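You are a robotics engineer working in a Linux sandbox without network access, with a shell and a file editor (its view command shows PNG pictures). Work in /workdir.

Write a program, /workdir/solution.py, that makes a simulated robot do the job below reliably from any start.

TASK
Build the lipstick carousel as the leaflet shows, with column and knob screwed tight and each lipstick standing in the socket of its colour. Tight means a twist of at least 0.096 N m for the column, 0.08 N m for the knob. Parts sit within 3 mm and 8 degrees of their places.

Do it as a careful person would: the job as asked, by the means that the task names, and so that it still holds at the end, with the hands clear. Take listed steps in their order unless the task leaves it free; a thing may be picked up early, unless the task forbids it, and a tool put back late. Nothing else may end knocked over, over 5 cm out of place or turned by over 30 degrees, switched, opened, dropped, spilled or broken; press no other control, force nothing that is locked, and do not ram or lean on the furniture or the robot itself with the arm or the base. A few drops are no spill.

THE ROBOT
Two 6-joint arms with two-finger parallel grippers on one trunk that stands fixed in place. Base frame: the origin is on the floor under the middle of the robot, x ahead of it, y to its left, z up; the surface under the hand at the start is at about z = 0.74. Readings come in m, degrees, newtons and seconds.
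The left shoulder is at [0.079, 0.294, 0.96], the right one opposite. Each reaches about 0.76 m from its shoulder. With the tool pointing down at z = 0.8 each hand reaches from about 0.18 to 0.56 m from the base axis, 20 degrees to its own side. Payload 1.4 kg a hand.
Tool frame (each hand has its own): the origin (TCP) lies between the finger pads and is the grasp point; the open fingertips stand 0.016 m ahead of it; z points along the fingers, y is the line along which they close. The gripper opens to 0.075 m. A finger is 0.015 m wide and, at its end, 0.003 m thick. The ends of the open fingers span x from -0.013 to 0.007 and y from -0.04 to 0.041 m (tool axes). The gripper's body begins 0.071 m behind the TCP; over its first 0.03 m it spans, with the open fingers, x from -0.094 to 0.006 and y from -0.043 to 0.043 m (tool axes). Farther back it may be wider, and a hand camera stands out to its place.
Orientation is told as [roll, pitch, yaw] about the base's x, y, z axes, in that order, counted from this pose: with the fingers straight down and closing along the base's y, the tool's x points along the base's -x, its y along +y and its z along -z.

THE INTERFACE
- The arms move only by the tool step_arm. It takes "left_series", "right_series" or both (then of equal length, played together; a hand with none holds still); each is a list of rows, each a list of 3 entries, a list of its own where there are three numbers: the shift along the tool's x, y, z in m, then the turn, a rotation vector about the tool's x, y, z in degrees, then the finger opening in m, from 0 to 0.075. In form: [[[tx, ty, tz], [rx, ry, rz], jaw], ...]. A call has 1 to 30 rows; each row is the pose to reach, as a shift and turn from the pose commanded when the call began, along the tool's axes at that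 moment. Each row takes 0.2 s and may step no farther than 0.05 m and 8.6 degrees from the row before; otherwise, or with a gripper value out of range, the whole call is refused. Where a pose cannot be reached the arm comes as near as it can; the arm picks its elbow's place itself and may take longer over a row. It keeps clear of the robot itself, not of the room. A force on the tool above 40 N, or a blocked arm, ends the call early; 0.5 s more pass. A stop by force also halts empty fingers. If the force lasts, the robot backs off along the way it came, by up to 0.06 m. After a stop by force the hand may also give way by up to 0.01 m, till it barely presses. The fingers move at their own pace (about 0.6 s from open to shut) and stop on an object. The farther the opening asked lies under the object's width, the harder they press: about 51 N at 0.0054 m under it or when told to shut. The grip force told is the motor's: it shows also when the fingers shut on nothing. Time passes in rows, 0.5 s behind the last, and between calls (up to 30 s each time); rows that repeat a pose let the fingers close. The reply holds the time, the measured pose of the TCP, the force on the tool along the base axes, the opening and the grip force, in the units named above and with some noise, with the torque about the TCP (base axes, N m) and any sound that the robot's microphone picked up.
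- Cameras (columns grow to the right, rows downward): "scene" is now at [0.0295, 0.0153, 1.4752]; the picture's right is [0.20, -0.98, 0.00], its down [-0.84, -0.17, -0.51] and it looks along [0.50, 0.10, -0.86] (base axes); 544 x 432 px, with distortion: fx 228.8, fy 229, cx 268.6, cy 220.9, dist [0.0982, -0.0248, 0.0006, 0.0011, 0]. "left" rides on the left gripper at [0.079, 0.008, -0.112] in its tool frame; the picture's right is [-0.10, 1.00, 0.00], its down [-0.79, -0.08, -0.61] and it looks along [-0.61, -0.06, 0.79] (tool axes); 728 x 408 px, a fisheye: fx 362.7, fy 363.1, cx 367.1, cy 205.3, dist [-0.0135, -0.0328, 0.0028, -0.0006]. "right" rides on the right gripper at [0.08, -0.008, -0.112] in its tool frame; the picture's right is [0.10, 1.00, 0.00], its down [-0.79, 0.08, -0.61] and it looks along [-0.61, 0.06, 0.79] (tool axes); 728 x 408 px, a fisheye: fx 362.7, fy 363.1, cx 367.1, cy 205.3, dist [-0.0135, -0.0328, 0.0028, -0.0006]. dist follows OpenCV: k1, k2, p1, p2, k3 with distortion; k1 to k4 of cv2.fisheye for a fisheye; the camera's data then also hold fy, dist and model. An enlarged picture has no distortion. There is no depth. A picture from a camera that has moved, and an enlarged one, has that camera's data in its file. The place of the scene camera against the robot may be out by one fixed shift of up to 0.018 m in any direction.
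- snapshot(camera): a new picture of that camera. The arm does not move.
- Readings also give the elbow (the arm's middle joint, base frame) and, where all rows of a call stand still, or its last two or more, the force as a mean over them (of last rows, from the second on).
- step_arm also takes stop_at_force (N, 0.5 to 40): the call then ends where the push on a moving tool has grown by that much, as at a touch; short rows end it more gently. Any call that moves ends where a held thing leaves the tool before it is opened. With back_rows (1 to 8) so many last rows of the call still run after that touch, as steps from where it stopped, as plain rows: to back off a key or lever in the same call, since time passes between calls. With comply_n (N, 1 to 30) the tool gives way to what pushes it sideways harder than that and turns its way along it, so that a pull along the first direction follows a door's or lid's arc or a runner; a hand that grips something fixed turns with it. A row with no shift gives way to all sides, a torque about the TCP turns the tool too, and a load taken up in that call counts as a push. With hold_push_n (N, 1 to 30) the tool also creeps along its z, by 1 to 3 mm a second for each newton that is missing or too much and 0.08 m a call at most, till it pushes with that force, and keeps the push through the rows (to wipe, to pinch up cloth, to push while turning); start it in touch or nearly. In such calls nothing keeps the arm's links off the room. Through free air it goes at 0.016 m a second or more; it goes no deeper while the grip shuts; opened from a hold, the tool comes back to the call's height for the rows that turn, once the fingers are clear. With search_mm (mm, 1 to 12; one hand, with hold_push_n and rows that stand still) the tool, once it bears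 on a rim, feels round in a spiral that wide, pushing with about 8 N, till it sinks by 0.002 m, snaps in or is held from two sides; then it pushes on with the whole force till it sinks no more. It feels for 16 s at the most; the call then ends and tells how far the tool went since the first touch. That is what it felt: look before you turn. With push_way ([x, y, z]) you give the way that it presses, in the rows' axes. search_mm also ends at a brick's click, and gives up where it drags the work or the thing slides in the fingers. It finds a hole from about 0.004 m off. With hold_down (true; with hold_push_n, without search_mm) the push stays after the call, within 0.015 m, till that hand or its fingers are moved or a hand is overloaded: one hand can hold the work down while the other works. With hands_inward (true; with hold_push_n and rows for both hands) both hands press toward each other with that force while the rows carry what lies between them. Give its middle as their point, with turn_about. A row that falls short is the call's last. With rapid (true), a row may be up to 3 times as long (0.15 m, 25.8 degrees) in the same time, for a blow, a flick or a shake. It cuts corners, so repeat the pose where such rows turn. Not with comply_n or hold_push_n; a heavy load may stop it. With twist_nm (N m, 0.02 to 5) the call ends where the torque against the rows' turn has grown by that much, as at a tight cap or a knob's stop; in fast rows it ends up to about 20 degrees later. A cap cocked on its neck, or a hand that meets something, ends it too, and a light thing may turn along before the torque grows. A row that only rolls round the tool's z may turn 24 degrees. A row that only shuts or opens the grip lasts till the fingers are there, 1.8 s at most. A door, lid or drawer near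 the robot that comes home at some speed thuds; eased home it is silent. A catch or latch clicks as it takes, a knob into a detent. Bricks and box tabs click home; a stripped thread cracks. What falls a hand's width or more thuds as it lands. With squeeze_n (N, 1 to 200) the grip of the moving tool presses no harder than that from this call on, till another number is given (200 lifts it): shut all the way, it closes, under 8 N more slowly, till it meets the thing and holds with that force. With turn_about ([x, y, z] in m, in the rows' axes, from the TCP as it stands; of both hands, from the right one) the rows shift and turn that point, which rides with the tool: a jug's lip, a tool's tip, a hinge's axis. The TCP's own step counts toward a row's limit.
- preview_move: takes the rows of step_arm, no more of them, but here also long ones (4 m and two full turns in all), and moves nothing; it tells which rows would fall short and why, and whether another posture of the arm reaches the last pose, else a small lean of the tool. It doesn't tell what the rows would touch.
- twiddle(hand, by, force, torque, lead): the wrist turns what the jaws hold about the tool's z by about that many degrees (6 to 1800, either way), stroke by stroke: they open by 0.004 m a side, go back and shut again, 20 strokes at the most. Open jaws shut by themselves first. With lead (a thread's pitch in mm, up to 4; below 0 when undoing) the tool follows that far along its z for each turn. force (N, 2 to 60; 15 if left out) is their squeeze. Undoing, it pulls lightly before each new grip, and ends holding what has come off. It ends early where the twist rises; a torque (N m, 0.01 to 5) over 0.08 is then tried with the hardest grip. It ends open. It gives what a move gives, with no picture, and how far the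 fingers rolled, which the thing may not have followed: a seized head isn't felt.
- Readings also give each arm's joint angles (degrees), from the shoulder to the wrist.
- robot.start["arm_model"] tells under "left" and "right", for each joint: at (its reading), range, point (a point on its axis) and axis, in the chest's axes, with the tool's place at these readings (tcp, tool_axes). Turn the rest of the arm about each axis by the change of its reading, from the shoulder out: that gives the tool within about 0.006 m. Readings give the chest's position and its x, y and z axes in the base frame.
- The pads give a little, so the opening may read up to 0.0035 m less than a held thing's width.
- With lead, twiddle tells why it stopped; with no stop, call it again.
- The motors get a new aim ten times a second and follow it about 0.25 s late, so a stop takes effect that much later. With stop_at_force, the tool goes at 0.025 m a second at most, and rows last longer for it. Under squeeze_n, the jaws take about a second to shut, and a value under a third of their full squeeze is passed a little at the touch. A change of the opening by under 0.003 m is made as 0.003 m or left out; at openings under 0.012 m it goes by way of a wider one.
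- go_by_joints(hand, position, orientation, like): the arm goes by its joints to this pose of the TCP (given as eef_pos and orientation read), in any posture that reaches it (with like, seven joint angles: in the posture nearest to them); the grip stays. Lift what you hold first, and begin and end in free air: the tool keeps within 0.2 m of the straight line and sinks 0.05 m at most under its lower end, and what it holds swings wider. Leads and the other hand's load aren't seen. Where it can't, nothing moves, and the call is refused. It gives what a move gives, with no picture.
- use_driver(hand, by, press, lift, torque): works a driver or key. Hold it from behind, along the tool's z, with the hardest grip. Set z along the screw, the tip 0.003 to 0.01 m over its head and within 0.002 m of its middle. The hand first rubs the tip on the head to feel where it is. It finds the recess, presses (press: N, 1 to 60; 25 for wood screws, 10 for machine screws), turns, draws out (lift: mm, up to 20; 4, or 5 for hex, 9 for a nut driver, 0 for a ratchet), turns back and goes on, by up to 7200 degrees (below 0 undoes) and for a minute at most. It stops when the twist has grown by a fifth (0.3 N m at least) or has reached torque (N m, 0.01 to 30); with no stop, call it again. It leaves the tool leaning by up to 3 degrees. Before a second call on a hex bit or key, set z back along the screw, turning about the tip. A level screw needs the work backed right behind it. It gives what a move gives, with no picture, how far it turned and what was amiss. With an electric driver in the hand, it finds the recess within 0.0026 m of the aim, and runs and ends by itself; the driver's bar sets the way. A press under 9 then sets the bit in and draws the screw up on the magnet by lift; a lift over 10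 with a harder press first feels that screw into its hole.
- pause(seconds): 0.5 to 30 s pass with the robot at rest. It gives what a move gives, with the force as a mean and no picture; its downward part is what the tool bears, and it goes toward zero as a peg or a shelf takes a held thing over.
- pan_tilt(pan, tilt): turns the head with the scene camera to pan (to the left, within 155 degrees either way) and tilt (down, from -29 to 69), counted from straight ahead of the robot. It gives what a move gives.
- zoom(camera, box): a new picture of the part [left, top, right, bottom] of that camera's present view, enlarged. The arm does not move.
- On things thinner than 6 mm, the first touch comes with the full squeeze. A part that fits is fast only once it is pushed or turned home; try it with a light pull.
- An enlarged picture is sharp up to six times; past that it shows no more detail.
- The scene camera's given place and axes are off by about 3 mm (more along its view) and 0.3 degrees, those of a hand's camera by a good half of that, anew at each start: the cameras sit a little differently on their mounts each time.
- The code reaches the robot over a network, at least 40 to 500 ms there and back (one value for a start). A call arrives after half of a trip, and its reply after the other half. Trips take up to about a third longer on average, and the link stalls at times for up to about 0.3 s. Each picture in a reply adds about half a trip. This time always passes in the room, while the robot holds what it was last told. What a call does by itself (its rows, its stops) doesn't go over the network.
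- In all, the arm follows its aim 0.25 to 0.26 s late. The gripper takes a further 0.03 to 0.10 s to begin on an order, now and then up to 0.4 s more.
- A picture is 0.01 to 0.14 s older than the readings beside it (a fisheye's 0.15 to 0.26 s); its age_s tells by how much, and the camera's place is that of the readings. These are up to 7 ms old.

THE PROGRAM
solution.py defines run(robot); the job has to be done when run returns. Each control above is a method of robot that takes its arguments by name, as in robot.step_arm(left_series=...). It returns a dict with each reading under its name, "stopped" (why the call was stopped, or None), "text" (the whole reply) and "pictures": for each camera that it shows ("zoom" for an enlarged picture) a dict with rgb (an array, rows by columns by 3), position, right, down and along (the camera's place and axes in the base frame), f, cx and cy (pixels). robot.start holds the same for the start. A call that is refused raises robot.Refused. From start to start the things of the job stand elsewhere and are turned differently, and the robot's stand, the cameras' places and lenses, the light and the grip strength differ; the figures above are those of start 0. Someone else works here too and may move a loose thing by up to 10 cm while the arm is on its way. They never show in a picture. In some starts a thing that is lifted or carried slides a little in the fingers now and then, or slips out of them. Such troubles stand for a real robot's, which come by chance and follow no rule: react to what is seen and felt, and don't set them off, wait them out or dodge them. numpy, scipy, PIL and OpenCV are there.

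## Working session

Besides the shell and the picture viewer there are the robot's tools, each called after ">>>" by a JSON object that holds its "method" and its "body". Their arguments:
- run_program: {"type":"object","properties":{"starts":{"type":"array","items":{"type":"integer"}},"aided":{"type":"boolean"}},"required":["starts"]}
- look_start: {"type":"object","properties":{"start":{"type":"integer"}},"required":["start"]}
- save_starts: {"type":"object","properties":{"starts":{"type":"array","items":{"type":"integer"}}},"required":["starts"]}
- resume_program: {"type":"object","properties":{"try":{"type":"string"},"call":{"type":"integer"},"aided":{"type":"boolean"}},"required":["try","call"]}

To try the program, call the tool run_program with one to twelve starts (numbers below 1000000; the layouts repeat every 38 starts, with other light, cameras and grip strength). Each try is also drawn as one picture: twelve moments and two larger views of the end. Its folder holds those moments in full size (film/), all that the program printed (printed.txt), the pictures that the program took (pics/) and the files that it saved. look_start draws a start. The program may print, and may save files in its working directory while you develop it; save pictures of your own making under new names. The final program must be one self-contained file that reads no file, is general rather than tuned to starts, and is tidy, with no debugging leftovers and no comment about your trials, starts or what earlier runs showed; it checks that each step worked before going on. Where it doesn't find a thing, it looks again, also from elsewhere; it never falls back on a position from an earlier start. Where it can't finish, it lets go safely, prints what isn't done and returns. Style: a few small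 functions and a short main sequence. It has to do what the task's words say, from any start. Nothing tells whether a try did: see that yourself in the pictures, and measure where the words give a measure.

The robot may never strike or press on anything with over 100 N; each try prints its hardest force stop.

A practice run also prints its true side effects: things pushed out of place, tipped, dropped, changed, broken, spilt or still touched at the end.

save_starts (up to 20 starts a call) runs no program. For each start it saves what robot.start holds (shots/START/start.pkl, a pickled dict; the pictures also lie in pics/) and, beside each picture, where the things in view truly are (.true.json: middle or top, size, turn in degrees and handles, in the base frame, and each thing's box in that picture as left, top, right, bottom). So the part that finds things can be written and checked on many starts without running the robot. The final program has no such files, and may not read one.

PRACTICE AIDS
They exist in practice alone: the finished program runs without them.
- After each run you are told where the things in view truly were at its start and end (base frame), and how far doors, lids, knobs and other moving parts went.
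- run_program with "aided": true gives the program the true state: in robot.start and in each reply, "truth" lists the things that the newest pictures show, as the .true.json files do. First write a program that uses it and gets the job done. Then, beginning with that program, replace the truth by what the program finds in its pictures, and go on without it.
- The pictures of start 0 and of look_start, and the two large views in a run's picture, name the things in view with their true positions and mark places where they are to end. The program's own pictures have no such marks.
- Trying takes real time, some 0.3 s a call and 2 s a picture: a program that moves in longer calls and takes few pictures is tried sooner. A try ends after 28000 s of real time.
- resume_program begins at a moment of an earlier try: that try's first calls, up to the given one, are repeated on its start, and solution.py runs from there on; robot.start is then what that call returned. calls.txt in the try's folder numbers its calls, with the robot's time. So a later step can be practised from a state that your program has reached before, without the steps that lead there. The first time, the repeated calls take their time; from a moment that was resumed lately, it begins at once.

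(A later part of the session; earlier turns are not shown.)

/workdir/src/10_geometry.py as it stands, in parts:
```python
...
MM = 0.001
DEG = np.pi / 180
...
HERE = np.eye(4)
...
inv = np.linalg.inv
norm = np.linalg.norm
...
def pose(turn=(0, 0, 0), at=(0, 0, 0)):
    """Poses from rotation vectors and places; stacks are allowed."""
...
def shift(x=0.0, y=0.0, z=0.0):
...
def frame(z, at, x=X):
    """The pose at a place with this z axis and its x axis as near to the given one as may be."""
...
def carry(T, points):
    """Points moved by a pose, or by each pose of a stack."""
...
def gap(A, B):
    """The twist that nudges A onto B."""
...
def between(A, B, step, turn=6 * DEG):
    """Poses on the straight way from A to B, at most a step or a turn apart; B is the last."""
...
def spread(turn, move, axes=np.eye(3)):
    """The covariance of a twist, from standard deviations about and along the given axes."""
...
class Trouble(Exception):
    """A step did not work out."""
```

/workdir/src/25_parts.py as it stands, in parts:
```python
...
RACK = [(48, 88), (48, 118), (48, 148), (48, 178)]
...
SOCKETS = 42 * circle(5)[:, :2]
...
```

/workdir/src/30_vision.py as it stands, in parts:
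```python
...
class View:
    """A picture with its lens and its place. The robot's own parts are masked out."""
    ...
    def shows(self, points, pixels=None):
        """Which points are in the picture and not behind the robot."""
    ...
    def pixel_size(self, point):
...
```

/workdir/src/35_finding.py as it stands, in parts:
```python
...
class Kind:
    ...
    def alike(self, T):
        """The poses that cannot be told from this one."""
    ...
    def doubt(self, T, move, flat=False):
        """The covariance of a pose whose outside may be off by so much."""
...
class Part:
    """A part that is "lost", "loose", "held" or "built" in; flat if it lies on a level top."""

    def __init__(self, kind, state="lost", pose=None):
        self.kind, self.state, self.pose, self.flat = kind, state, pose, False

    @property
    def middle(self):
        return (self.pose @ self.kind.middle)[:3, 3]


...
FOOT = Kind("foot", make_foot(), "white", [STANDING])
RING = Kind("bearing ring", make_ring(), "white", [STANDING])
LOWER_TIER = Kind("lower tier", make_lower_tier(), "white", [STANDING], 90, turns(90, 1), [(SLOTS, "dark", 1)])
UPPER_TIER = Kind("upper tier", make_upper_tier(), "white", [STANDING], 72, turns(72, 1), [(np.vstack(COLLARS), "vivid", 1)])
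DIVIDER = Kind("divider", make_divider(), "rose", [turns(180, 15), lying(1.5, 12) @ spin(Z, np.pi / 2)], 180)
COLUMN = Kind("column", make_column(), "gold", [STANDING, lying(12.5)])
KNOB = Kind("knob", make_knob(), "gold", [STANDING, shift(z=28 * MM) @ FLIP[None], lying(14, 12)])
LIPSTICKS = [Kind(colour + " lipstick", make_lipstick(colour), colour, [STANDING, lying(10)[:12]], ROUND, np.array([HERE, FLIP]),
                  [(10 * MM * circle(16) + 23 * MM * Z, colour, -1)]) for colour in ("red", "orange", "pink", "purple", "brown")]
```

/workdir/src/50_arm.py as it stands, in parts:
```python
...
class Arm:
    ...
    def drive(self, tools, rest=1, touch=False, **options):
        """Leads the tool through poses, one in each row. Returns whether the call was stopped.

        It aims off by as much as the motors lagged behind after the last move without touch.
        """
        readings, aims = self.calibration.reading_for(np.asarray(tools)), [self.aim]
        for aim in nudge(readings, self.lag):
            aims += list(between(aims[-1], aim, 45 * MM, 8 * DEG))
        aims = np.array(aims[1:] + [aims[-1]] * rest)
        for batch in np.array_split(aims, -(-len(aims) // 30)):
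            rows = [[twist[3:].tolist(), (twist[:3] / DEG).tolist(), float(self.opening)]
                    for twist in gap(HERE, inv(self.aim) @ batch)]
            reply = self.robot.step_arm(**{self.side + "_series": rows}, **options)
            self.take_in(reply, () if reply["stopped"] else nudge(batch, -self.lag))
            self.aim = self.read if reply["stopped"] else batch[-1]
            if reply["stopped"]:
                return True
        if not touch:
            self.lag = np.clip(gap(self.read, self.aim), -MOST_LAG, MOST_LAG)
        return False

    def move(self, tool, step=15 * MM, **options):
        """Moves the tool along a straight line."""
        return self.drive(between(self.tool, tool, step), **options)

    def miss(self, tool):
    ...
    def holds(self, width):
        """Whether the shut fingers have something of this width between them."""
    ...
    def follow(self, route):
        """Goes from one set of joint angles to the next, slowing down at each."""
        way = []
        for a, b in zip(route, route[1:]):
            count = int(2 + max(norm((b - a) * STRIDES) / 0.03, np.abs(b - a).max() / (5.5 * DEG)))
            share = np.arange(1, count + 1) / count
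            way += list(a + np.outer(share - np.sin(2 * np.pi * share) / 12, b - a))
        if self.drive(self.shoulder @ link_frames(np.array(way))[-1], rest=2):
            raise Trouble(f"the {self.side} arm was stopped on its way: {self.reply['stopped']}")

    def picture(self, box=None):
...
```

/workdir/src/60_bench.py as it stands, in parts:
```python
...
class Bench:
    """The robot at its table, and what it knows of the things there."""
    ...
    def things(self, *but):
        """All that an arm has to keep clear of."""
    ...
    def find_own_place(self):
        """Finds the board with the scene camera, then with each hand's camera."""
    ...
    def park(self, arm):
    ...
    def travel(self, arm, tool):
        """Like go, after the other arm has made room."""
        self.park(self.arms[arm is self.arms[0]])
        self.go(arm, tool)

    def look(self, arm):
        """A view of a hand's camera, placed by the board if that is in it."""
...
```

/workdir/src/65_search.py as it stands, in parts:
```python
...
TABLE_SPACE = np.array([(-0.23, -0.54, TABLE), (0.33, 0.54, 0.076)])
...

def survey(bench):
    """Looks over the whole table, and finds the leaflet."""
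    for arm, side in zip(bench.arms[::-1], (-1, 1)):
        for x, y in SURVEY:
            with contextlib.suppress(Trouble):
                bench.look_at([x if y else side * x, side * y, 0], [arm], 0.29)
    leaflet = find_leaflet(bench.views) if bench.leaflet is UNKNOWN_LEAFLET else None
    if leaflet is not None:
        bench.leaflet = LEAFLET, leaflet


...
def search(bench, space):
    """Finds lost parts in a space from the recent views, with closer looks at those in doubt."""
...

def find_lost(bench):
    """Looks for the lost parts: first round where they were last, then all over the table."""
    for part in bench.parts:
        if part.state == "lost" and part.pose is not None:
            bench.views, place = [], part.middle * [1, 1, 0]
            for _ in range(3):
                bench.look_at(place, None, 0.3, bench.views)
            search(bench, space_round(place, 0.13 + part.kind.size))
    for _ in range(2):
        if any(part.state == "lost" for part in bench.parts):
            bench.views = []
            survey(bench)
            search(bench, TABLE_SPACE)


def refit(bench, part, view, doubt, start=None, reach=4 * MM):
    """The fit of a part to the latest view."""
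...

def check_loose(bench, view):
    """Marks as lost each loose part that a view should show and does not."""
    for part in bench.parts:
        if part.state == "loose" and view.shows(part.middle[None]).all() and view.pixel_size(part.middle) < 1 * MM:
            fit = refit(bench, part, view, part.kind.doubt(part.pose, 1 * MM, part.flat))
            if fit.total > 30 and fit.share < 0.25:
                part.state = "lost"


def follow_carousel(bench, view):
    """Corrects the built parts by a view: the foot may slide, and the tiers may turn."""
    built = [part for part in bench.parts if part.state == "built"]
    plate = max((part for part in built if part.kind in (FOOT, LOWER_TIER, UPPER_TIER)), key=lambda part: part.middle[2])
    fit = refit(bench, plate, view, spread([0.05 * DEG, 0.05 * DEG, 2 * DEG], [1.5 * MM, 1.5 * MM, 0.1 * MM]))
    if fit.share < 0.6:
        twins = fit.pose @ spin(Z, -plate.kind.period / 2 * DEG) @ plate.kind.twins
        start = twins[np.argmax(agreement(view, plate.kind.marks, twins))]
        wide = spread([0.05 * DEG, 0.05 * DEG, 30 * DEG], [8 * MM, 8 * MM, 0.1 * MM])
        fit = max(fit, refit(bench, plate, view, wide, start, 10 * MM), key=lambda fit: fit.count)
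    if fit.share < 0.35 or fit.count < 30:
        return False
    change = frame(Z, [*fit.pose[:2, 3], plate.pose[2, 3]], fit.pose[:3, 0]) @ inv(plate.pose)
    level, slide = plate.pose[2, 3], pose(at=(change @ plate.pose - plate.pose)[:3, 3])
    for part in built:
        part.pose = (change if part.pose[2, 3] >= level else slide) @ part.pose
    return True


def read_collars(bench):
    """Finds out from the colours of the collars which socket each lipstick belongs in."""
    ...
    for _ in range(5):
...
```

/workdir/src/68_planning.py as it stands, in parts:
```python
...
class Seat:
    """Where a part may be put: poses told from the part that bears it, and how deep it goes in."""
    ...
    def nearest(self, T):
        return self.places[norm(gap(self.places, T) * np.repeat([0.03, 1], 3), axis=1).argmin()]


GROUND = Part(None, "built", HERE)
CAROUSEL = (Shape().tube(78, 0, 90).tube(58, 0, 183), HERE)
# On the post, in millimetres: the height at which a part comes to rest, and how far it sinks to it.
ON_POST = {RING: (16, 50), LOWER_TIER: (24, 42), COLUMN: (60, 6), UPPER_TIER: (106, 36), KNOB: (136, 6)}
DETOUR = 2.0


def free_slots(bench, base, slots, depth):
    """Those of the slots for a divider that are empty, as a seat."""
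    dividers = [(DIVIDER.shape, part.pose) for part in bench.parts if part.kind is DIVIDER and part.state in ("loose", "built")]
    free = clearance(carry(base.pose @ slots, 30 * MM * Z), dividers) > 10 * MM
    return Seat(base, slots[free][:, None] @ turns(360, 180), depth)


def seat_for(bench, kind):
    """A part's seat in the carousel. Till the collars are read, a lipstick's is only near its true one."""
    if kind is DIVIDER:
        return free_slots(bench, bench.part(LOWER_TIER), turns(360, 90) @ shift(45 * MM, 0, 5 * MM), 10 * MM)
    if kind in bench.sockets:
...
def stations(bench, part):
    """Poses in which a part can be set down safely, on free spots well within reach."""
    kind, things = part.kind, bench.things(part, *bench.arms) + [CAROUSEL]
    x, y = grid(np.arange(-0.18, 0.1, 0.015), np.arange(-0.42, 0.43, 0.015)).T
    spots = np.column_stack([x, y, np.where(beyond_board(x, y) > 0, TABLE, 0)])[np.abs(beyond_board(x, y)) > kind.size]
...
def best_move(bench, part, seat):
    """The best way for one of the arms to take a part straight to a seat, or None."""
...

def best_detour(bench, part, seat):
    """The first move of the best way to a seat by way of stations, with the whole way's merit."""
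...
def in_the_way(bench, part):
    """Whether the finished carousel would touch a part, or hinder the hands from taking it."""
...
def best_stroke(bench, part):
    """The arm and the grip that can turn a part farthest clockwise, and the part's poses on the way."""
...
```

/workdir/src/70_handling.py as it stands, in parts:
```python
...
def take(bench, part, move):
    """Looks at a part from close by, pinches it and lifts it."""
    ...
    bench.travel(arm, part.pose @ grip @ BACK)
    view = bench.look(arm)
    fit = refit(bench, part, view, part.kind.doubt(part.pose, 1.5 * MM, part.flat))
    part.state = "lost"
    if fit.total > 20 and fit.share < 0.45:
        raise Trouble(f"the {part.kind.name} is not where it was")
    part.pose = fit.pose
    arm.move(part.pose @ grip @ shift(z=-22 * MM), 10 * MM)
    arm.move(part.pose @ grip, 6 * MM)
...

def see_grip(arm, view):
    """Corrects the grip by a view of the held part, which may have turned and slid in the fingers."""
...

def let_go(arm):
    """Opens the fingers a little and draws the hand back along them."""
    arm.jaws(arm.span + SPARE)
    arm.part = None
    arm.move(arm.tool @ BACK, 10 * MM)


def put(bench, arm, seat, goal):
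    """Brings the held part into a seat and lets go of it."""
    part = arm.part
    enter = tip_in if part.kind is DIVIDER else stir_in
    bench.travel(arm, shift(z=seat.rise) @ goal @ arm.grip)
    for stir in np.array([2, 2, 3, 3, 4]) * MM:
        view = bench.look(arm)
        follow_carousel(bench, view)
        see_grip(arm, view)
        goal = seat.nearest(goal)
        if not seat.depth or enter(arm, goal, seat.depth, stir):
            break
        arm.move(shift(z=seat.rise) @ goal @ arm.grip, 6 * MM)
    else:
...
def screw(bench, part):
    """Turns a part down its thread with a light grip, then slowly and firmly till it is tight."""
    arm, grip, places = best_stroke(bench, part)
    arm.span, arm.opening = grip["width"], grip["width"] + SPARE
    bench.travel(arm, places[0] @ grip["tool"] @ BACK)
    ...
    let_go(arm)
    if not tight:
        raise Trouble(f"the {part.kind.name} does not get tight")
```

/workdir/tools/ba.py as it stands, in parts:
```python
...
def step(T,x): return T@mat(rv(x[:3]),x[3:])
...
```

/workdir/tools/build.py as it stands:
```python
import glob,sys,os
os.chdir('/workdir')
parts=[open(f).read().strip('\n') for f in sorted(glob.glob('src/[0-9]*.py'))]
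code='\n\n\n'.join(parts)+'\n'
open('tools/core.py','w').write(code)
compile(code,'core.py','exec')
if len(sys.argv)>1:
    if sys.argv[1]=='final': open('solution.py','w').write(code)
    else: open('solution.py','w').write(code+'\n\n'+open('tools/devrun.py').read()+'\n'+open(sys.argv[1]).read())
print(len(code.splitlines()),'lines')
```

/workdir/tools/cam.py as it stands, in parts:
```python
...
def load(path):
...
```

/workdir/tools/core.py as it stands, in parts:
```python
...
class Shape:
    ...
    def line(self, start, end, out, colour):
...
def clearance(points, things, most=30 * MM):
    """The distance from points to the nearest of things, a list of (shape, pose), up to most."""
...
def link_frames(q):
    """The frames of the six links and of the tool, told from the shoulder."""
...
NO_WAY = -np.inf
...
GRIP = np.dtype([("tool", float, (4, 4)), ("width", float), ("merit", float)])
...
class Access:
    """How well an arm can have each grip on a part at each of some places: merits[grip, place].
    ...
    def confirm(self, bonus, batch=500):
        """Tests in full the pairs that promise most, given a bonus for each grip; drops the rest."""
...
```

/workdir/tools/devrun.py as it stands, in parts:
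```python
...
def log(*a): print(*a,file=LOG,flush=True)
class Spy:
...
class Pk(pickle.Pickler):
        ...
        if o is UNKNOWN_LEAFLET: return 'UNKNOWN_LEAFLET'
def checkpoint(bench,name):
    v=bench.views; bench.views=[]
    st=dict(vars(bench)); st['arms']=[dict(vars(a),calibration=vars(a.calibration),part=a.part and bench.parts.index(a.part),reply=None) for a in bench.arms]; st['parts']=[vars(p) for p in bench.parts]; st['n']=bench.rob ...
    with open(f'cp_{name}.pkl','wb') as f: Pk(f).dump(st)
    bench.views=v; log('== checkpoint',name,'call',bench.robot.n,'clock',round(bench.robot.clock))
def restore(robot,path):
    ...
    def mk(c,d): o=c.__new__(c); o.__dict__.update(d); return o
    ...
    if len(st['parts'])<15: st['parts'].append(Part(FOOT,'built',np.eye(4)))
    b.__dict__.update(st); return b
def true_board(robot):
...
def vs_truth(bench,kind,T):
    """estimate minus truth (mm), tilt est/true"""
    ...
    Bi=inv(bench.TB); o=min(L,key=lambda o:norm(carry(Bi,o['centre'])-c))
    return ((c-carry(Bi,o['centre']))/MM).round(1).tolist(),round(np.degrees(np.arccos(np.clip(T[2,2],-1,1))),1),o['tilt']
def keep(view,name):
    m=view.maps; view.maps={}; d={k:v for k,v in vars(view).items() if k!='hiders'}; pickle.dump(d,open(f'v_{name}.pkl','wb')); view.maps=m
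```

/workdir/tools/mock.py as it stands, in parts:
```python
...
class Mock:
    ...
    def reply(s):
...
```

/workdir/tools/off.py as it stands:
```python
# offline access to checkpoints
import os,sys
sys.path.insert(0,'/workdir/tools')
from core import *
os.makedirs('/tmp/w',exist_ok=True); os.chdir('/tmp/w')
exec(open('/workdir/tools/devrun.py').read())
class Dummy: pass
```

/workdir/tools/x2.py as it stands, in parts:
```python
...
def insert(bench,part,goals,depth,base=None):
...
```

```bash
cd /workdir && export PYTHONPATH=$PYTHONPATH:/workdir/tools OMP_NUM_THREADS=1 && python - <<'E'
def sub(p,a,b,n=1):
    s=open(p).read(); assert a in s,(p,a); open(p,'w').write(s.replace(a,b) if n==0 else s.replace(a,b,n))
sub('src/50_arm.py','''        """Leads the tool through poses, one in each row. Returns whether the call was stopped.
''','''        """Leads the tool through poses, one in each row. Returns whether a twist stopped it.
''')
sub('src/50_arm.py','''            if reply["stopped"]:
                return True
''','''            if reply["stopped"]:
                if "twist_nm" in options:
                    return True
                raise Trouble(f"the {self.side} arm was {reply['stopped']}")
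''')
sub('src/50_arm.py','''        if self.drive(self.shoulder @ link_frames(np.array(way))[-1], rest=2):
            raise Trouble(f"the {self.side} arm was stopped on its way: {self.reply['stopped']}")
''','''        self.drive(self.shoulder @ link_frames(np.array(way))[-1], rest=2)
''')
sub('src/50_arm.py','''    def move(self, tool, step=15 * MM, **options):
        """Moves the tool along a straight line."""
        return self.drive(between(self.tool, tool, step), **options)
''','''    def move(self, tool, step=15 * MM, touch=False):
        """Moves the tool along a straight line."""
        self.drive(between(self.tool, tool, step), touch=touch)
''')
sub('src/65_search.py','''            survey(bench)
            search(bench, TABLE_SPACE)
''','''            survey(bench)
            search(bench, TABLE_SPACE)
    for part in bench.parts:
        part.state = "missing" if part.state == "lost" else part.state
''')
sub('src/35_finding.py','''"""A part that is "lost", "loose", "held" or "built" in; flat if it lies on a level top."""''','''"""A part that is "lost", "missing" after a search, "loose", "held" or "built" in.

    It is flat if it lies on a level top.
    """''')
sub('src/68_planning.py','''def free_slots(bench, base, slots, depth):
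    """Those of the slots for a divider that are empty, as a seat."""
    dividers = [(DIVIDER.shape, part.pose) for part in bench.parts if part.kind is DIVIDER and part.state in ("loose", "built")]
    free = clearance(carry(base.pose @ slots, 30 * MM * Z), dividers) > 10 * MM
''','''def free_slots(bench, divider, base, slots, depth):
    """Those of the slots that no other divider fills, as a seat."""
    others = [thing for thing in bench.things(divider) if thing[0] is DIVIDER.shape]
    free = clearance(carry(base.pose @ slots, 30 * MM * Z), others) > 10 * MM
''')
sub('src/68_planning.py','''def seat_for(bench, kind):
    """A part's seat in the carousel. Till the collars are read, a lipstick's is only near its true one."""
    if kind is DIVIDER:
        return free_slots(bench, bench.part(LOWER_TIER),''','''def seat_for(bench, part):
    """A part's seat in the carousel. Till the collars are read, a lipstick's is only near its true one."""
    kind = part.kind
    if kind is DIVIDER:
        return free_slots(bench, part, bench.part(LOWER_TIER),''')
sub('src/68_planning.py','''        return self.places[norm(gap(self.places, T) * np.repeat([0.03, 1], 3), axis=1).argmin()]
''','''        return self.places[norm(gap(self.places, T) * np.repeat([0.03, 1], 3), axis=1).argmin()]

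    def has(self, part):
        """Whether a part stands in this seat."""
        off = (part.pose @ part.kind.middle - self.nearest(part.pose) @ part.kind.middle)[:3, 2:]
        return norm(off[:, 0]) < 4.5 * DEG and norm(off[:, 1]) < 2.6 * MM
''')
sub('src/68_planning.py','DETOUR = 2.0\n','TIGHT = {COLUMN: 56 * MM, KNOB: 132 * MM}\nDETOUR = 2.0\n')
sub('src/70_handling.py','''    arm, grip, places = best_stroke(bench, part)
''','''    part.pose = pose(at=[*part.pose[:2, 3], TIGHT[part.kind]])
    arm, grip, places = best_stroke(bench, part)
''')
sub('src/70_handling.py','''    if not tight:
        raise Trouble(f"the {part.kind.name} does not get tight")
''','''    view = bench.look(arm)
    follow_carousel(bench, view)
    fit = refit(bench, part, view, spread(0.3 * DEG, [0.5 * MM, 0.5 * MM, 3 * MM]))
    if not tight or fit.pose[2, 3] > TIGHT[part.kind] + 2.5 * MM:
        raise Trouble(f"the {part.kind.name} is not tight")
''')
sub('src/70_handling.py','''    let_go(arm)


def screw''','''    let_go(arm)
    see_part(bench, part, bench.look(arm))


def set_down(bench, arm):
    """Puts the held part on a free spot, or a divider back in the rack."""
    part, grips = arm.part, np.array([(arm.grip, arm.span, 0)], GRIP)
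    arm.move(shift(z=50 * MM) @ arm.tool, 8 * MM)
    seats = [Seat(GROUND, np.array([part.kind.alike(T) for T in stations(bench, part)]))]
    if part.kind is DIVIDER:
        seats.insert(0, free_slots(bench, part, GROUND, shift(*np.transpose(RACK) * MM), 12 * MM))
    for seat in seats:
        access = Access(arm, grips, seat.places, bench.things(*bench.arms), seat.rise)
        access.confirm(grips["merit"])
        if access.merits.max(initial=NO_WAY) > NO_WAY:
            return put(bench, arm, seat, seat.places[access.merits.argmax()])
    raise Trouble(f"there is no place to set the {part.kind.name} down")


def screw''')
sub('src/70_handling.py','''    view = bench.look(arm)
    fit = refit(bench, part, view, part.kind.doubt(part.pose, 1.5 * MM, part.flat))
    part.state = "lost"
    if fit.total > 20 and fit.share < 0.45:
        raise Trouble(f"the {part.kind.name} is not where it was")
    part.pose = fit.pose
''','''    see_part(bench, part, bench.look(arm))
    part.state = "lost"
''')
sub('src/65_search.py','''def check_loose(bench, view):
    """Marks as lost each loose part that a view should show and does not."""
    for part in bench.parts:
        if part.state == "loose" and view.shows(part.middle[None]).all() and view.pixel_size(part.middle) < 1 * MM:
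            fit = refit(bench, part, view, part.kind.doubt(part.pose, 1 * MM, part.flat))
            if fit.total > 30 and fit.share < 0.25:
                part.state = "lost"
''','''def see_part(bench, part, view):
    """Corrects a loose part's pose by a view, which has to bear it out."""
    fit = refit(bench, part, view, part.kind.doubt(part.pose, 1.5 * MM, part.flat))
    if fit.total > 20 and fit.share < 0.45:
        part.state = "lost"
        raise Trouble(f"the {part.kind.name} is not where it should be")
    part.pose = fit.pose
''')
sub('src/70_handling.py','''    see_part(bench, part, bench.look(arm))


def set_down''','''    view = bench.look(arm)
    follow_carousel(bench, view)
    part.pose = seat.nearest(goal)
    see_part(bench, part, view)


def set_down''')
E
cat > src/80_main.py <<'E'
# ---------------------------------------------------------------- the job

def bring(bench, part, move, seat=None):
    """Carries out a move to a seat, or else to a station."""
    take(bench, part, move)
    put(bench, move.arm, seat or Seat(GROUND, move.goal), move.goal)


def make_room(bench, part):
    """Moves a part aside if it lies too near the carousel."""
    move = part.state == "loose" and in_the_way(bench, part) and best_detour(bench, part, seat_for(bench, part))
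    if move:
        bring(bench, part, move)


def build_in(bench, part):
    """Brings a part into its seat, setting it down on the way if it needs a new grip."""
    if part.state == "missing":
        part.state = "lost"
        raise Trouble(f"the {part.kind.name} is not to be found")
    for _ in range(6):
        seat = seat_for(bench, part)
        if seat.has(part):
            part.state, part.pose = "built", frame(Z, seat.nearest(part.pose)[:3, 3], part.pose[:3, 0])
            return
        move = best_move(bench, part, seat)
        detour = (not move or move.merit < -DETOUR - 0.5) and best_detour(bench, part, seat)
        if detour and (not move or detour.merit > move.merit):
            bring(bench, part, detour)
        elif move:
            bring(bench, part, move, seat)
    raise Trouble(f"the {part.kind.name} does not get into its seat")


def free_hands(bench):
    """Empties both hands; a part that has left the fingers is lost."""
    for arm in bench.arms:
        if arm.part and arm.holds(arm.span):
            set_down(bench, arm)
        elif arm.part:
            arm.part.state, arm.part.pose = "lost", arm.held
        if arm.opening == 0:
            let_go(arm)


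def insist(bench, step, *parts):
    """Does a step; after trouble it frees the hands, finds what is lost and tries again."""
    for attempts_left in range(7, -1, -1):
        try:
            free_hands(bench)
            find_lost(bench)
            return step(bench, *parts)
        except Trouble:
            if not attempts_left:
                raise


def steps_for(bench):
    """The leaflet's steps in their order, after making room for them."""
    ring, lower, upper, column, knob = map(bench.part, (RING, LOWER_TIER, UPPER_TIER, COLUMN, KNOB))
    dividers, lipsticks = bench.parts[:4], list(map(bench.part, LIPSTICKS))
    return ([(make_room, part) for part in (upper, column, knob, *lipsticks)]
            + [(build_in, part) for part in (ring, lower, *dividers, column)]
            + [(screw, column), (build_in, upper), (build_in, knob), (screw, knob), (read_collars,)]
            + [(build_in, part) for part in lipsticks])


def run(robot):
    bench = Bench(robot)
    steps = steps_for(bench)
    try:
        bench.find_own_place()
        while steps:
            insist(bench, *steps[0])
            steps.pop(0)
    except Trouble as trouble:
        left = [f"{step.__name__.replace('_', ' ')} {part.kind.name}" for step, *parts in steps for part in parts if step is not make_room]
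        print(f"Stopped because {trouble}. Not done: {', '.join(left)}.")
    with contextlib.suppress(Trouble):
        free_hands(bench)
        for arm in bench.arms:
            bench.park(arm)
E
cat >> tools/devrun.py <<'E'
U=np.repeat([1/DEG,1/MM],3)
def r1(v,n=1): return str(np.round(v,n).tolist()).replace(' ','')
def tr(robot,*names): return ' '.join(f"{o['name'][-6:]}{r1(carry(inv(B.TB),o['centre'])/MM,0)}y{o['yaw']:.0f}t{o['tilt']}" for o in getattr(robot,'seen',None) or [] if any(n in o['name'] for n in names))
def tilt(T): return round(np.degrees(np.arccos(np.clip(-T[2,2],-1,1))))
B=None
def hook(name,before=None,after=None):
    f=globals()[name]
    @functools.wraps(f)
    def g(*a,**k):
        c=before and before(*a,**k)
        try: r=f(*a,**k)
        except Trouble as e:
            if not getattr(e,'told',0): e.told=1; log(f' !! {name} call {B.robot.n}: {e}')
            raise
        after and after(r,c,*a,**k); return r
    globals()[name]=g
def trace(bench):
    global B; B=bench; R=bench.robot
    if 'truth' in R.start and not hasattr(bench,'TB'): bench.TB=true_board(R)
    F=lambda f:f'{f.share:.2f}/{f.total}'
    def begin(b,step,*p):
        if step is not make_room or p[0].kind is UPPER_TIER: checkpoint(b,str(R.n))
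        if step is not make_room: log(f'## {step.__name__} {p and p[0].kind.name}')
    hook('insist',begin)
    hook('make_room',lambda b,p:(R.n,),lambda r,c,b,p:R.n>c[0] and log('   made room',p.kind.name))
    hook('find_lost',lambda b:[p for p in b.parts if p.state=='lost'],lambda r,c,b:c and log(f' found call {R.n}',[(p.kind.name[:6],p.state[0],p.pose is not None and r1(p.middle/MM,0),p.pose is not None and 180-tilt(p.pose),int(p.flat)) for p in c]))
    hook('take',lambda b,p,m:log(f' take {p.kind.name} {m.arm.side} call {R.n} merit {m.merit:.1f} w {m.grip["width"]/MM:.0f} at {r1(m.grip["tool"][:3,3]/MM,0)} tilts {tilt(m.start@m.grip["tool"])} {tilt(m.goal@m.grip["tool"])} from {r1(m.start[:3,3]/MM,0)} to {r1(m.goal[:3,3]/MM,0)} {180-tilt(m.goal)}'))
    hook('pinch',None,lambda r,c,arm,w,s:abs(arm.width-w+.001)>.0012 and log(f'   pinch {arm.width/MM:.1f}'))
    hook('see_grip',lambda a,v:(a.held,keep(v,R.n)),lambda f,c,a,v:log('   grip',r1(gap(c[0],a.held)*U),F(f),'' if v.located else 'UNLOCATED',vs_truth(B,a.part.kind,a.held) or ''))
    last={}
    hook('refit',None,lambda f,c,b,p,*a:last.update({p:f}))
    hook('see_part',lambda b,p,v:(p.pose,keep(v,R.n)),lambda r,c,b,p,v:log('   part',r1(gap(c[0],p.pose)*U),F(last[p]),'' if v.located else 'UNLOCATED',vs_truth(B,p.kind,p.pose) or ''))
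    def fc(r,c,b,v):
        p=max(c,key=lambda p:p.middle[2]); d=gap(c[p],p.pose)*U
        if not r or norm(d)>1 or last[p].share<.55: log('   carousel',r,r1(d[2:5]),F(last[p]),r1(p.pose[:2,3]/MM),tr(R,'foot'))
    hook('follow_carousel',lambda b,v:{p:p.pose for p in b.parts if p.state=='built' and p.kind in(FOOT,LOWER_TIER,UPPER_TIER)},fc)
    for n in('stir_in','tip_in'): hook(n,None,lambda r,c,a,g,d,s:log('   enter',r,r1(gap(HERE,inv(g)@a.held)*U),a.force))
    hook('let_go',lambda a:a.part and log('   let go',r1(gap(a.part.pose,a.held)*U),a.force))
    hook('best_stroke',None,lambda r,c,b,p:log(f' stroke {r[0].side} {7.5*(len(r[2])-1)} deg at {r1(r[1]["tool"][:3,3]/MM,0)} tilt {tilt(r[1]["tool"])}'))
    hook('screw',None,lambda r,c,b,p:log('   screwed',r1(last[p].pose[:3,3]/MM),F(last[p]),tr(R,'foot','column','knob','tier')))
    hook('read_collars',None,lambda r,c,b:log('   sockets',{k.colour:int(norm(SOCKETS*MM-v,axis=1).argmin()) for k,v in b.sockets.items()}))
    for n in('put','set_down','build_in','free_hands','best_detour'): hook(n)
def carry_on(bench,skip=0,stop=99):
    trace(bench); steps=[(globals()[s.__name__],*p) for s,*p in steps_for(bench)]
    try:
        if not skip and not hasattr(bench,'placed'): bench.find_own_place(); bench.placed=1
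        for k,s in enumerate(steps):
            if skip<=k<stop: bench.step=k; insist(bench,*s)
        log('## DONE',bench.robot.n,bench.robot.clock); print('done')
    except Trouble as e: print('trouble',bench.step,e)
    except Exception: log(traceback.format_exc()); print('CRASH',traceback.format_exc()[-300:])
    checkpoint(bench,'end')
    with contextlib.suppress(Trouble):
        free_hands(bench)
        for arm in bench.arms: bench.park(arm)
E
sed -i "s/    b.__dict__.update(st); return b/    st.setdefault('sockets',{}); b.__dict__.update(st); return b/" tools/devrun.py
cat > tools/x9.py <<'E'
def run(robot):
    robot=Spy(robot); bench=restore(robot,'/workdir/runs/019_start16/cp_low.pkl'); carry_on(bench,9)
E
python tools/build.py tools/x9.py; cat > /tmp/t1.py <<'E'
from off import *
b=restore(Dummy(),'/workdir/runs/011_start16/cp_found.pkl')
for p in b.parts[4:9]+[b.part(KNOB),b.part(COLUMN),b.part(UPPER_TIER)]:
    t=time.process_time(); w=in_the_way(b,p); t1=time.process_time()
    m=best_move(b,p,seat_for(b,p)); t2=time.process_time()
    d=best_detour(b,p,seat_for(b,p)) if p.kind in(KNOB,LIPSTICKS[0],LIPSTICKS[1]) else None
    print(p.kind.name,r1(p.middle/MM,0),180-tilt(p.pose),w,m and round(m.merit,1),d and (round(d.merit,1),r1(d.goal[:3,3]/MM,0),180-tilt(d.goal)),round(t1-t,1),round(t2-t1,1),round(time.process_time()-t2,1))
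for k in (COLUMN,KNOB):
    p=b.part(k); p.pose=shift(z=TIGHT[k]); t=time.process_time(); a,g,pl=best_stroke(b,p); print(a.side,len(pl),tilt(g['tool']),g['tool'][:3,3],time.process_time()-t)
E
python /tmp/t1.py
```

```text
1961 lines
red lipstick [-30.0,-385.0,36.0] 0 False -0.5 (np.float64(-2.0), '[-150.0,-285.0,-12.0]', 0) 0.0 1.1 7.2
orange lipstick [13.0,211.0,37.0] 0 False -0.1 (np.float64(-2.1), '[-165.0,375.0,-12.0]', 0) 0.0 0.8 7.1
pink lipstick [128.0,-283.0,25.0] 0 False -0.5 None 0.0 0.9 0.0
purple lipstick [95.0,16.0,36.0] 0 True -0.1 None 0.6 1.0 0.0
brown lipstick [66.0,-160.0,36.0] 0 False -0.2 None 0.4 1.0 0.0
knob [-143.0,-170.0,2.0] 180 False None (np.float64(-3.5), '[-194.0,390.0,2.0]', 90) 0.0 0.4 7.8
column [-62.0,-108.0,43.0] 0 False -0.0 None 0.4 1.1 0.0
upper tier [36.0,-278.0,12.0] 0 False -0.8 None 0.0 0.4 0.0
left 30 5 [0.   0.   0.03] 0.5911792990000002
left 20 27 [-0.    0.    0.02] 0.3014613199999978
```

>>> {"method": "resume_program", "body": {"try": "019_start16", "call": 124, "aided": true}}

```text
start 16: the program ran to its end; ended at 262 s after 3 calls; force stops 0; side effects: none; picture: runs/022_start16/film.png
truly, at the start (base frame, m): bearing ring middle [0.42, 0.291, 0.756], turned -169.0 degrees; lower tier middle [0.517, 0.482, 0.767], turned 81.0 degrees; divider middle [0.528, 0.318, 0.782], turned 0.0 degrees; divider middle [0.528, 0.288, 0.782], turned 0.0 degrees; divider middle [0.528, 0.258, 0.782], turned 0.0 degrees; divider middle [0.528, 0.228, 0.782], turned 0.0 degrees; upper tier middle [0.516, -0.138, 0.764], turned -94.0 degrees; lipstick middle [0.45, -0.245, 0.788], turned 127.0 degrees; lipstick middle [0.493, 0.351, 0.788], turned -180.0 degrees; lipstick middle [0.608, -0.143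, 0.776], turned -125.0 degrees; lipstick middle [0.575, 0.156, 0.788], turned 90.0 degrees; lipstick middle [0.546, -0.02, 0.788], turned -90.0 degrees; column middle [0.418, 0.032, 0.795], turned -90.0 degrees; knob middle [0.337, -0.03, 0.754], turned -111.0 degrees; carousel foot middle [0.48, 0.14, 0.785], turned -90.0 degrees; carousel board middle [0.48, 0.14, 0.752], turned -90.0 degrees
truly, at the end (base frame, m): lower tier middle [0.48, 0.14, 0.791], turned -150.0 degrees; divider middle [0.528, 0.318, 0.782], turned 0.0 degrees; divider middle [0.528, 0.288, 0.782], turned 0.0 degrees; divider middle [0.528, 0.258, 0.782], turned 0.0 degrees; divider middle [0.528, 0.228, 0.782], turned 0.0 degrees; upper tier middle [0.516, -0.138, 0.764], turned -94.0 degrees; lipstick middle [0.45, -0.245, 0.788], turned 126.0 degrees; lipstick middle [0.493, 0.351, 0.788], turned -180.0 degrees; lipstick middle [0.608, -0.143, 0.776], turned -125.0 degrees; lipstick middle [0.575, 0.156, 0.788], turned 90.0 degrees; lipstick middle [0.546, -0.02, 0.788], turned -90.0 degrees; column middle [0.418, 0.032, 0.795], turned -90.0 degrees; knob middle [0.337, -0.03, 0.754], turned -111.0 degrees; carousel foot middle [0.48, 0.14, 0.785], turned -90.0 degrees; carousel board middle [0.48, 0.14, 0.752], turned -90.0 degrees
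CRASH ) if k!='hiders'}; pickle.dump(d,open(f'v_{name}.pkl','wb')); view.maps=m
                                                                                     ~~~~~~~~~~~^^^^^^^^^^^^^^^^^^^^^^^^^^^^^^
_pickle.PicklingError: Can't pickle <class '<run_path>.Arm'>: import of module '<run_path>' failed
```

```bash
cd /workdir && cut -c1-230 runs/022_start16/log.txt | grep -v "== check" | sed 's/np.float64//g'
```

```text
## build_in lower tier
## build_in divider
 take divider left call 124 merit -0.0 w 3 at [-16.0,0.0,53.0] tilts 5 5 from [48.0,88.0,0.0] to [-39.0,-22.0,29.0] 0
Traceback (most recent call last):
  File "solution.py", line 2058, in carry_on
    if skip<=k<stop: bench.step=k; insist(bench,*s)
                                   ~~~~~~^^^^^^^^^^
  File "solution.py", line 2021, in g
    try: r=f(*a,**k)
           ~^^^^^^^^
  File "solution.py", line 1931, in insist
    return step(bench, *parts)
  File "solution.py", line 2021, in g
    try: r=f(*a,**k)
           ~^^^^^^^^
  File "solution.py", line 1910, in build_in
    bring(bench, part, move, seat)
    ~~~~~^^^^^^^^^^^^^^^^^^^^^^^^^
  File "solution.py", line 1884, in bring
    take(bench, part, move)
    ~~~~^^^^^^^^^^^^^^^^^^^
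  File "solution.py", line 2021, in g
    try: r=f(*a,**k)
           ~^^^^^^^^
  File "solution.py", line 1747, in take
    see_part(bench, part, bench.look(arm))
    ~~~~~~~~^^^^^^^^^^^^^^^^^^^^^^^^^^^^^^
  File "solution.py", line 2020, in g
    c=before and before(*a,**k)
                 ~~~~~~^^^^^^^^
  File "solution.py", line 2042, in <lambda>
    hook('see_part',lambda b,p,v:(p.pose,keep(v,R.n)),lambda r,c,b,p,v:log('   part',r1(gap(c[0],p.pose)*U),F(last[p]),'' if v.located else 'UNLOCATED',vs_truth(B,p.kind,p.pose) or ''))
                                         ~~~~^^^^^^^
  File "solution.py", line 2010, in keep
    m=view.maps; view.maps={}; d={k:v for k,v in vars(view).items() if k!='hiders'}; pickle.dump(d,open(f'v_{name}.pkl','wb')); view.maps=m
                                                                                     ~~~~~~~~~~~^^^^^^^^^^^^^^^^^^^^^^^^^^^^^^
_pickle.PicklingError: Can't pickle <class '<run_path>.Arm'>: import of module '<run_path>' failed
```

```bash
cd /workdir && df -h /workdir | tail -1; du -sh runs; export PYTHONPATH=$PYTHONPATH:/workdir/tools OMP_NUM_THREADS=1 && python - <<'E'
def sub(p,a,b,n=1):
    s=open(p).read(); assert a in s,(p,a); open(p,'w').write(s.replace(a,b) if n==0 else s.replace(a,b,n))
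p='tools/devrun.py'
sub(p,'''def checkpoint(bench,name):
    v=bench.views; bench.views=[]
    st=dict(vars(bench));''','''def checkpoint(bench,name,views=0):
    v=bench.views; bench.views=[dict(vars(w),maps={},arm=bench.arms.index(w.arm),rgb=cv2.imencode('.png',w.rgb)[1],masked=cv2.imencode('.png',w.masked)[1]) for w in v[len(v)-min(views,len(v)):]]
    st=dict(vars(bench),seen=getattr(bench.robot,'seen',None));''')
sub(p,'''    bench.views=v; log('== checkpoint',name,'call',bench.robot.n,'clock',round(bench.robot.clock))''','''    bench.views=v''')
sub(p,'''    st.setdefault('sockets',{});''','''    st['views']=[mk(View,dict(d,arm=st['arms'][d['arm']],rgb=cv2.imdecode(d['rgb'],-1),masked=cv2.imdecode(d['masked'],-1))) for d in st['views']]
    robot.seen=st.pop('seen',None); st.setdefault('sockets',{});''')
s=open(p).read(); i=s.index('def keep('); j=s.index('U=np.repeat')
s=s[:i]+"def keep(view,name): checkpoint(B,f'v{name}',1)\n"+s[j:]
s=s.replace("log(f'## {step.__name__} {p and p[0].kind.name}')","log(f'## {b.step} {step.__name__} {p and p[0].kind.name} call {R.n} t {R.clock:.0f}')")
s=s.replace("    for n in('put',","    hook('search',lambda b,s:checkpoint(b,f's{R.n}',24))\n    for n in('put',")
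s=s.replace(",round(np.degrees(np.arccos(np.clip(T[2,2],-1,1))),1),o['tilt']",",round(float(np.degrees(np.arccos(np.clip(T[2,2],-1,1)))),1),o['tilt']")
open(p,'w').write(s)
E
sed -i 's/np.arange(-0.18, 0.1, 0.015)/np.arange(-0.165, 0.1, 0.015)/' src/68_planning.py; python tools/build.py tools/x9.py; cat > /tmp/t1.py <<'E'
from off import *
b=restore(Dummy(),'/workdir/runs/011_start16/cp_found.pkl'); b.robot=Spy.__new__(Spy); b.robot.__dict__.update(n=1,seen=None)
for a in b.arms: a.robot=b.robot
s=pickle.load(open('/workdir/shots/16/start.pkl','rb')); v=View(s['pictures']['left'],HERE); v.arm=b.arms[0]; b.views=[v]
checkpoint(b,'t',1); c=restore(Dummy(),'cp_t.pkl'); print(c.views[0].rgb.shape,(c.views[0].rgb==v.rgb).all())
E
python /tmp/t1.py
```

```text
/dev/vda        252G  3.2G   78G   4% /
1.5G	runs
1961 lines
(408, 728, 3) True
```

>>> {"method": "resume_program", "body": {"try": "019_start16", "call": 124, "aided": true}}

```text
start 16: the program ran to its end; ended at 1858 s after 628 calls; force stops 0; side effects: none; picture: runs/023_start16/film.png
truly, at the start (base frame, m): bearing ring middle [0.42, 0.291, 0.756], turned -169.0 degrees; lower tier middle [0.517, 0.482, 0.767], turned 81.0 degrees; divider middle [0.528, 0.318, 0.782], turned 0.0 degrees; divider middle [0.528, 0.288, 0.782], turned 0.0 degrees; divider middle [0.528, 0.258, 0.782], turned 0.0 degrees; divider middle [0.528, 0.228, 0.782], turned 0.0 degrees; upper tier middle [0.516, -0.138, 0.764], turned -94.0 degrees; lipstick middle [0.45, -0.245, 0.788], turned 127.0 degrees; lipstick middle [0.493, 0.351, 0.788], turned -180.0 degrees; lipstick middle [0.608, -0.143, 0.776], turned -125.0 degrees; lipstick middle [0.575, 0.156, 0.788], turned 90.0 degrees; lipstick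 middle [0.546, -0.02, 0.788], turned -90.0 degrees; column middle [0.418, 0.032, 0.795], turned -90.0 degrees; knob middle [0.337, -0.03, 0.754], turned -111.0 degrees; carousel foot middle [0.48, 0.14, 0.785], turned -90.0 degrees; carousel board middle [0.48, 0.14, 0.752], turned -90.0 degrees
truly, at the end (base frame, m): lower tier middle [0.43, 0.164, 0.791], turned -153.0 degrees; divider middle [0.472, 0.183, 0.811], turned 27.0 degrees; divider middle [0.451, 0.124, 0.811], turned -63.0 degrees; divider middle [0.409, 0.205, 0.811], turned -63.0 degrees; divider middle [0.389, 0.144, 0.811], turned 27.0 degrees; upper tier middle [0.43, 0.165, 0.87], turned -138.0 degrees; lipstick middle [0.45, -0.245, 0.788], turned 126.0 degrees; lipstick middle [0.493, 0.351, 0.788], turned -180.0 degrees; lipstick middle [0.608, -0.143, 0.776], turned -125.0 degrees; lipstick middle [0.575, 0.156, 0.788], turned 90.0 degrees; lipstick middle [0.546, -0.02, 0.788], turned -90.0 degrees; column middle [0.43, 0.164, 0.851], turned -134.0 degrees; knob middle [0.453, 0.157, 0.889], turned 70.0 degrees; carousel foot middle [0.43, 0.164, 0.785], turned -89.0 degrees; carousel board middle [0.48, 0.14, 0.752], turned -90.0 degrees
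truly, parts that move: bathroom door turns from 0 (shut) to 100 (open) degrees: 0 at the start, 0 to 0 on the way, 0 at the end
trouble 17 the knob is not to be found
```

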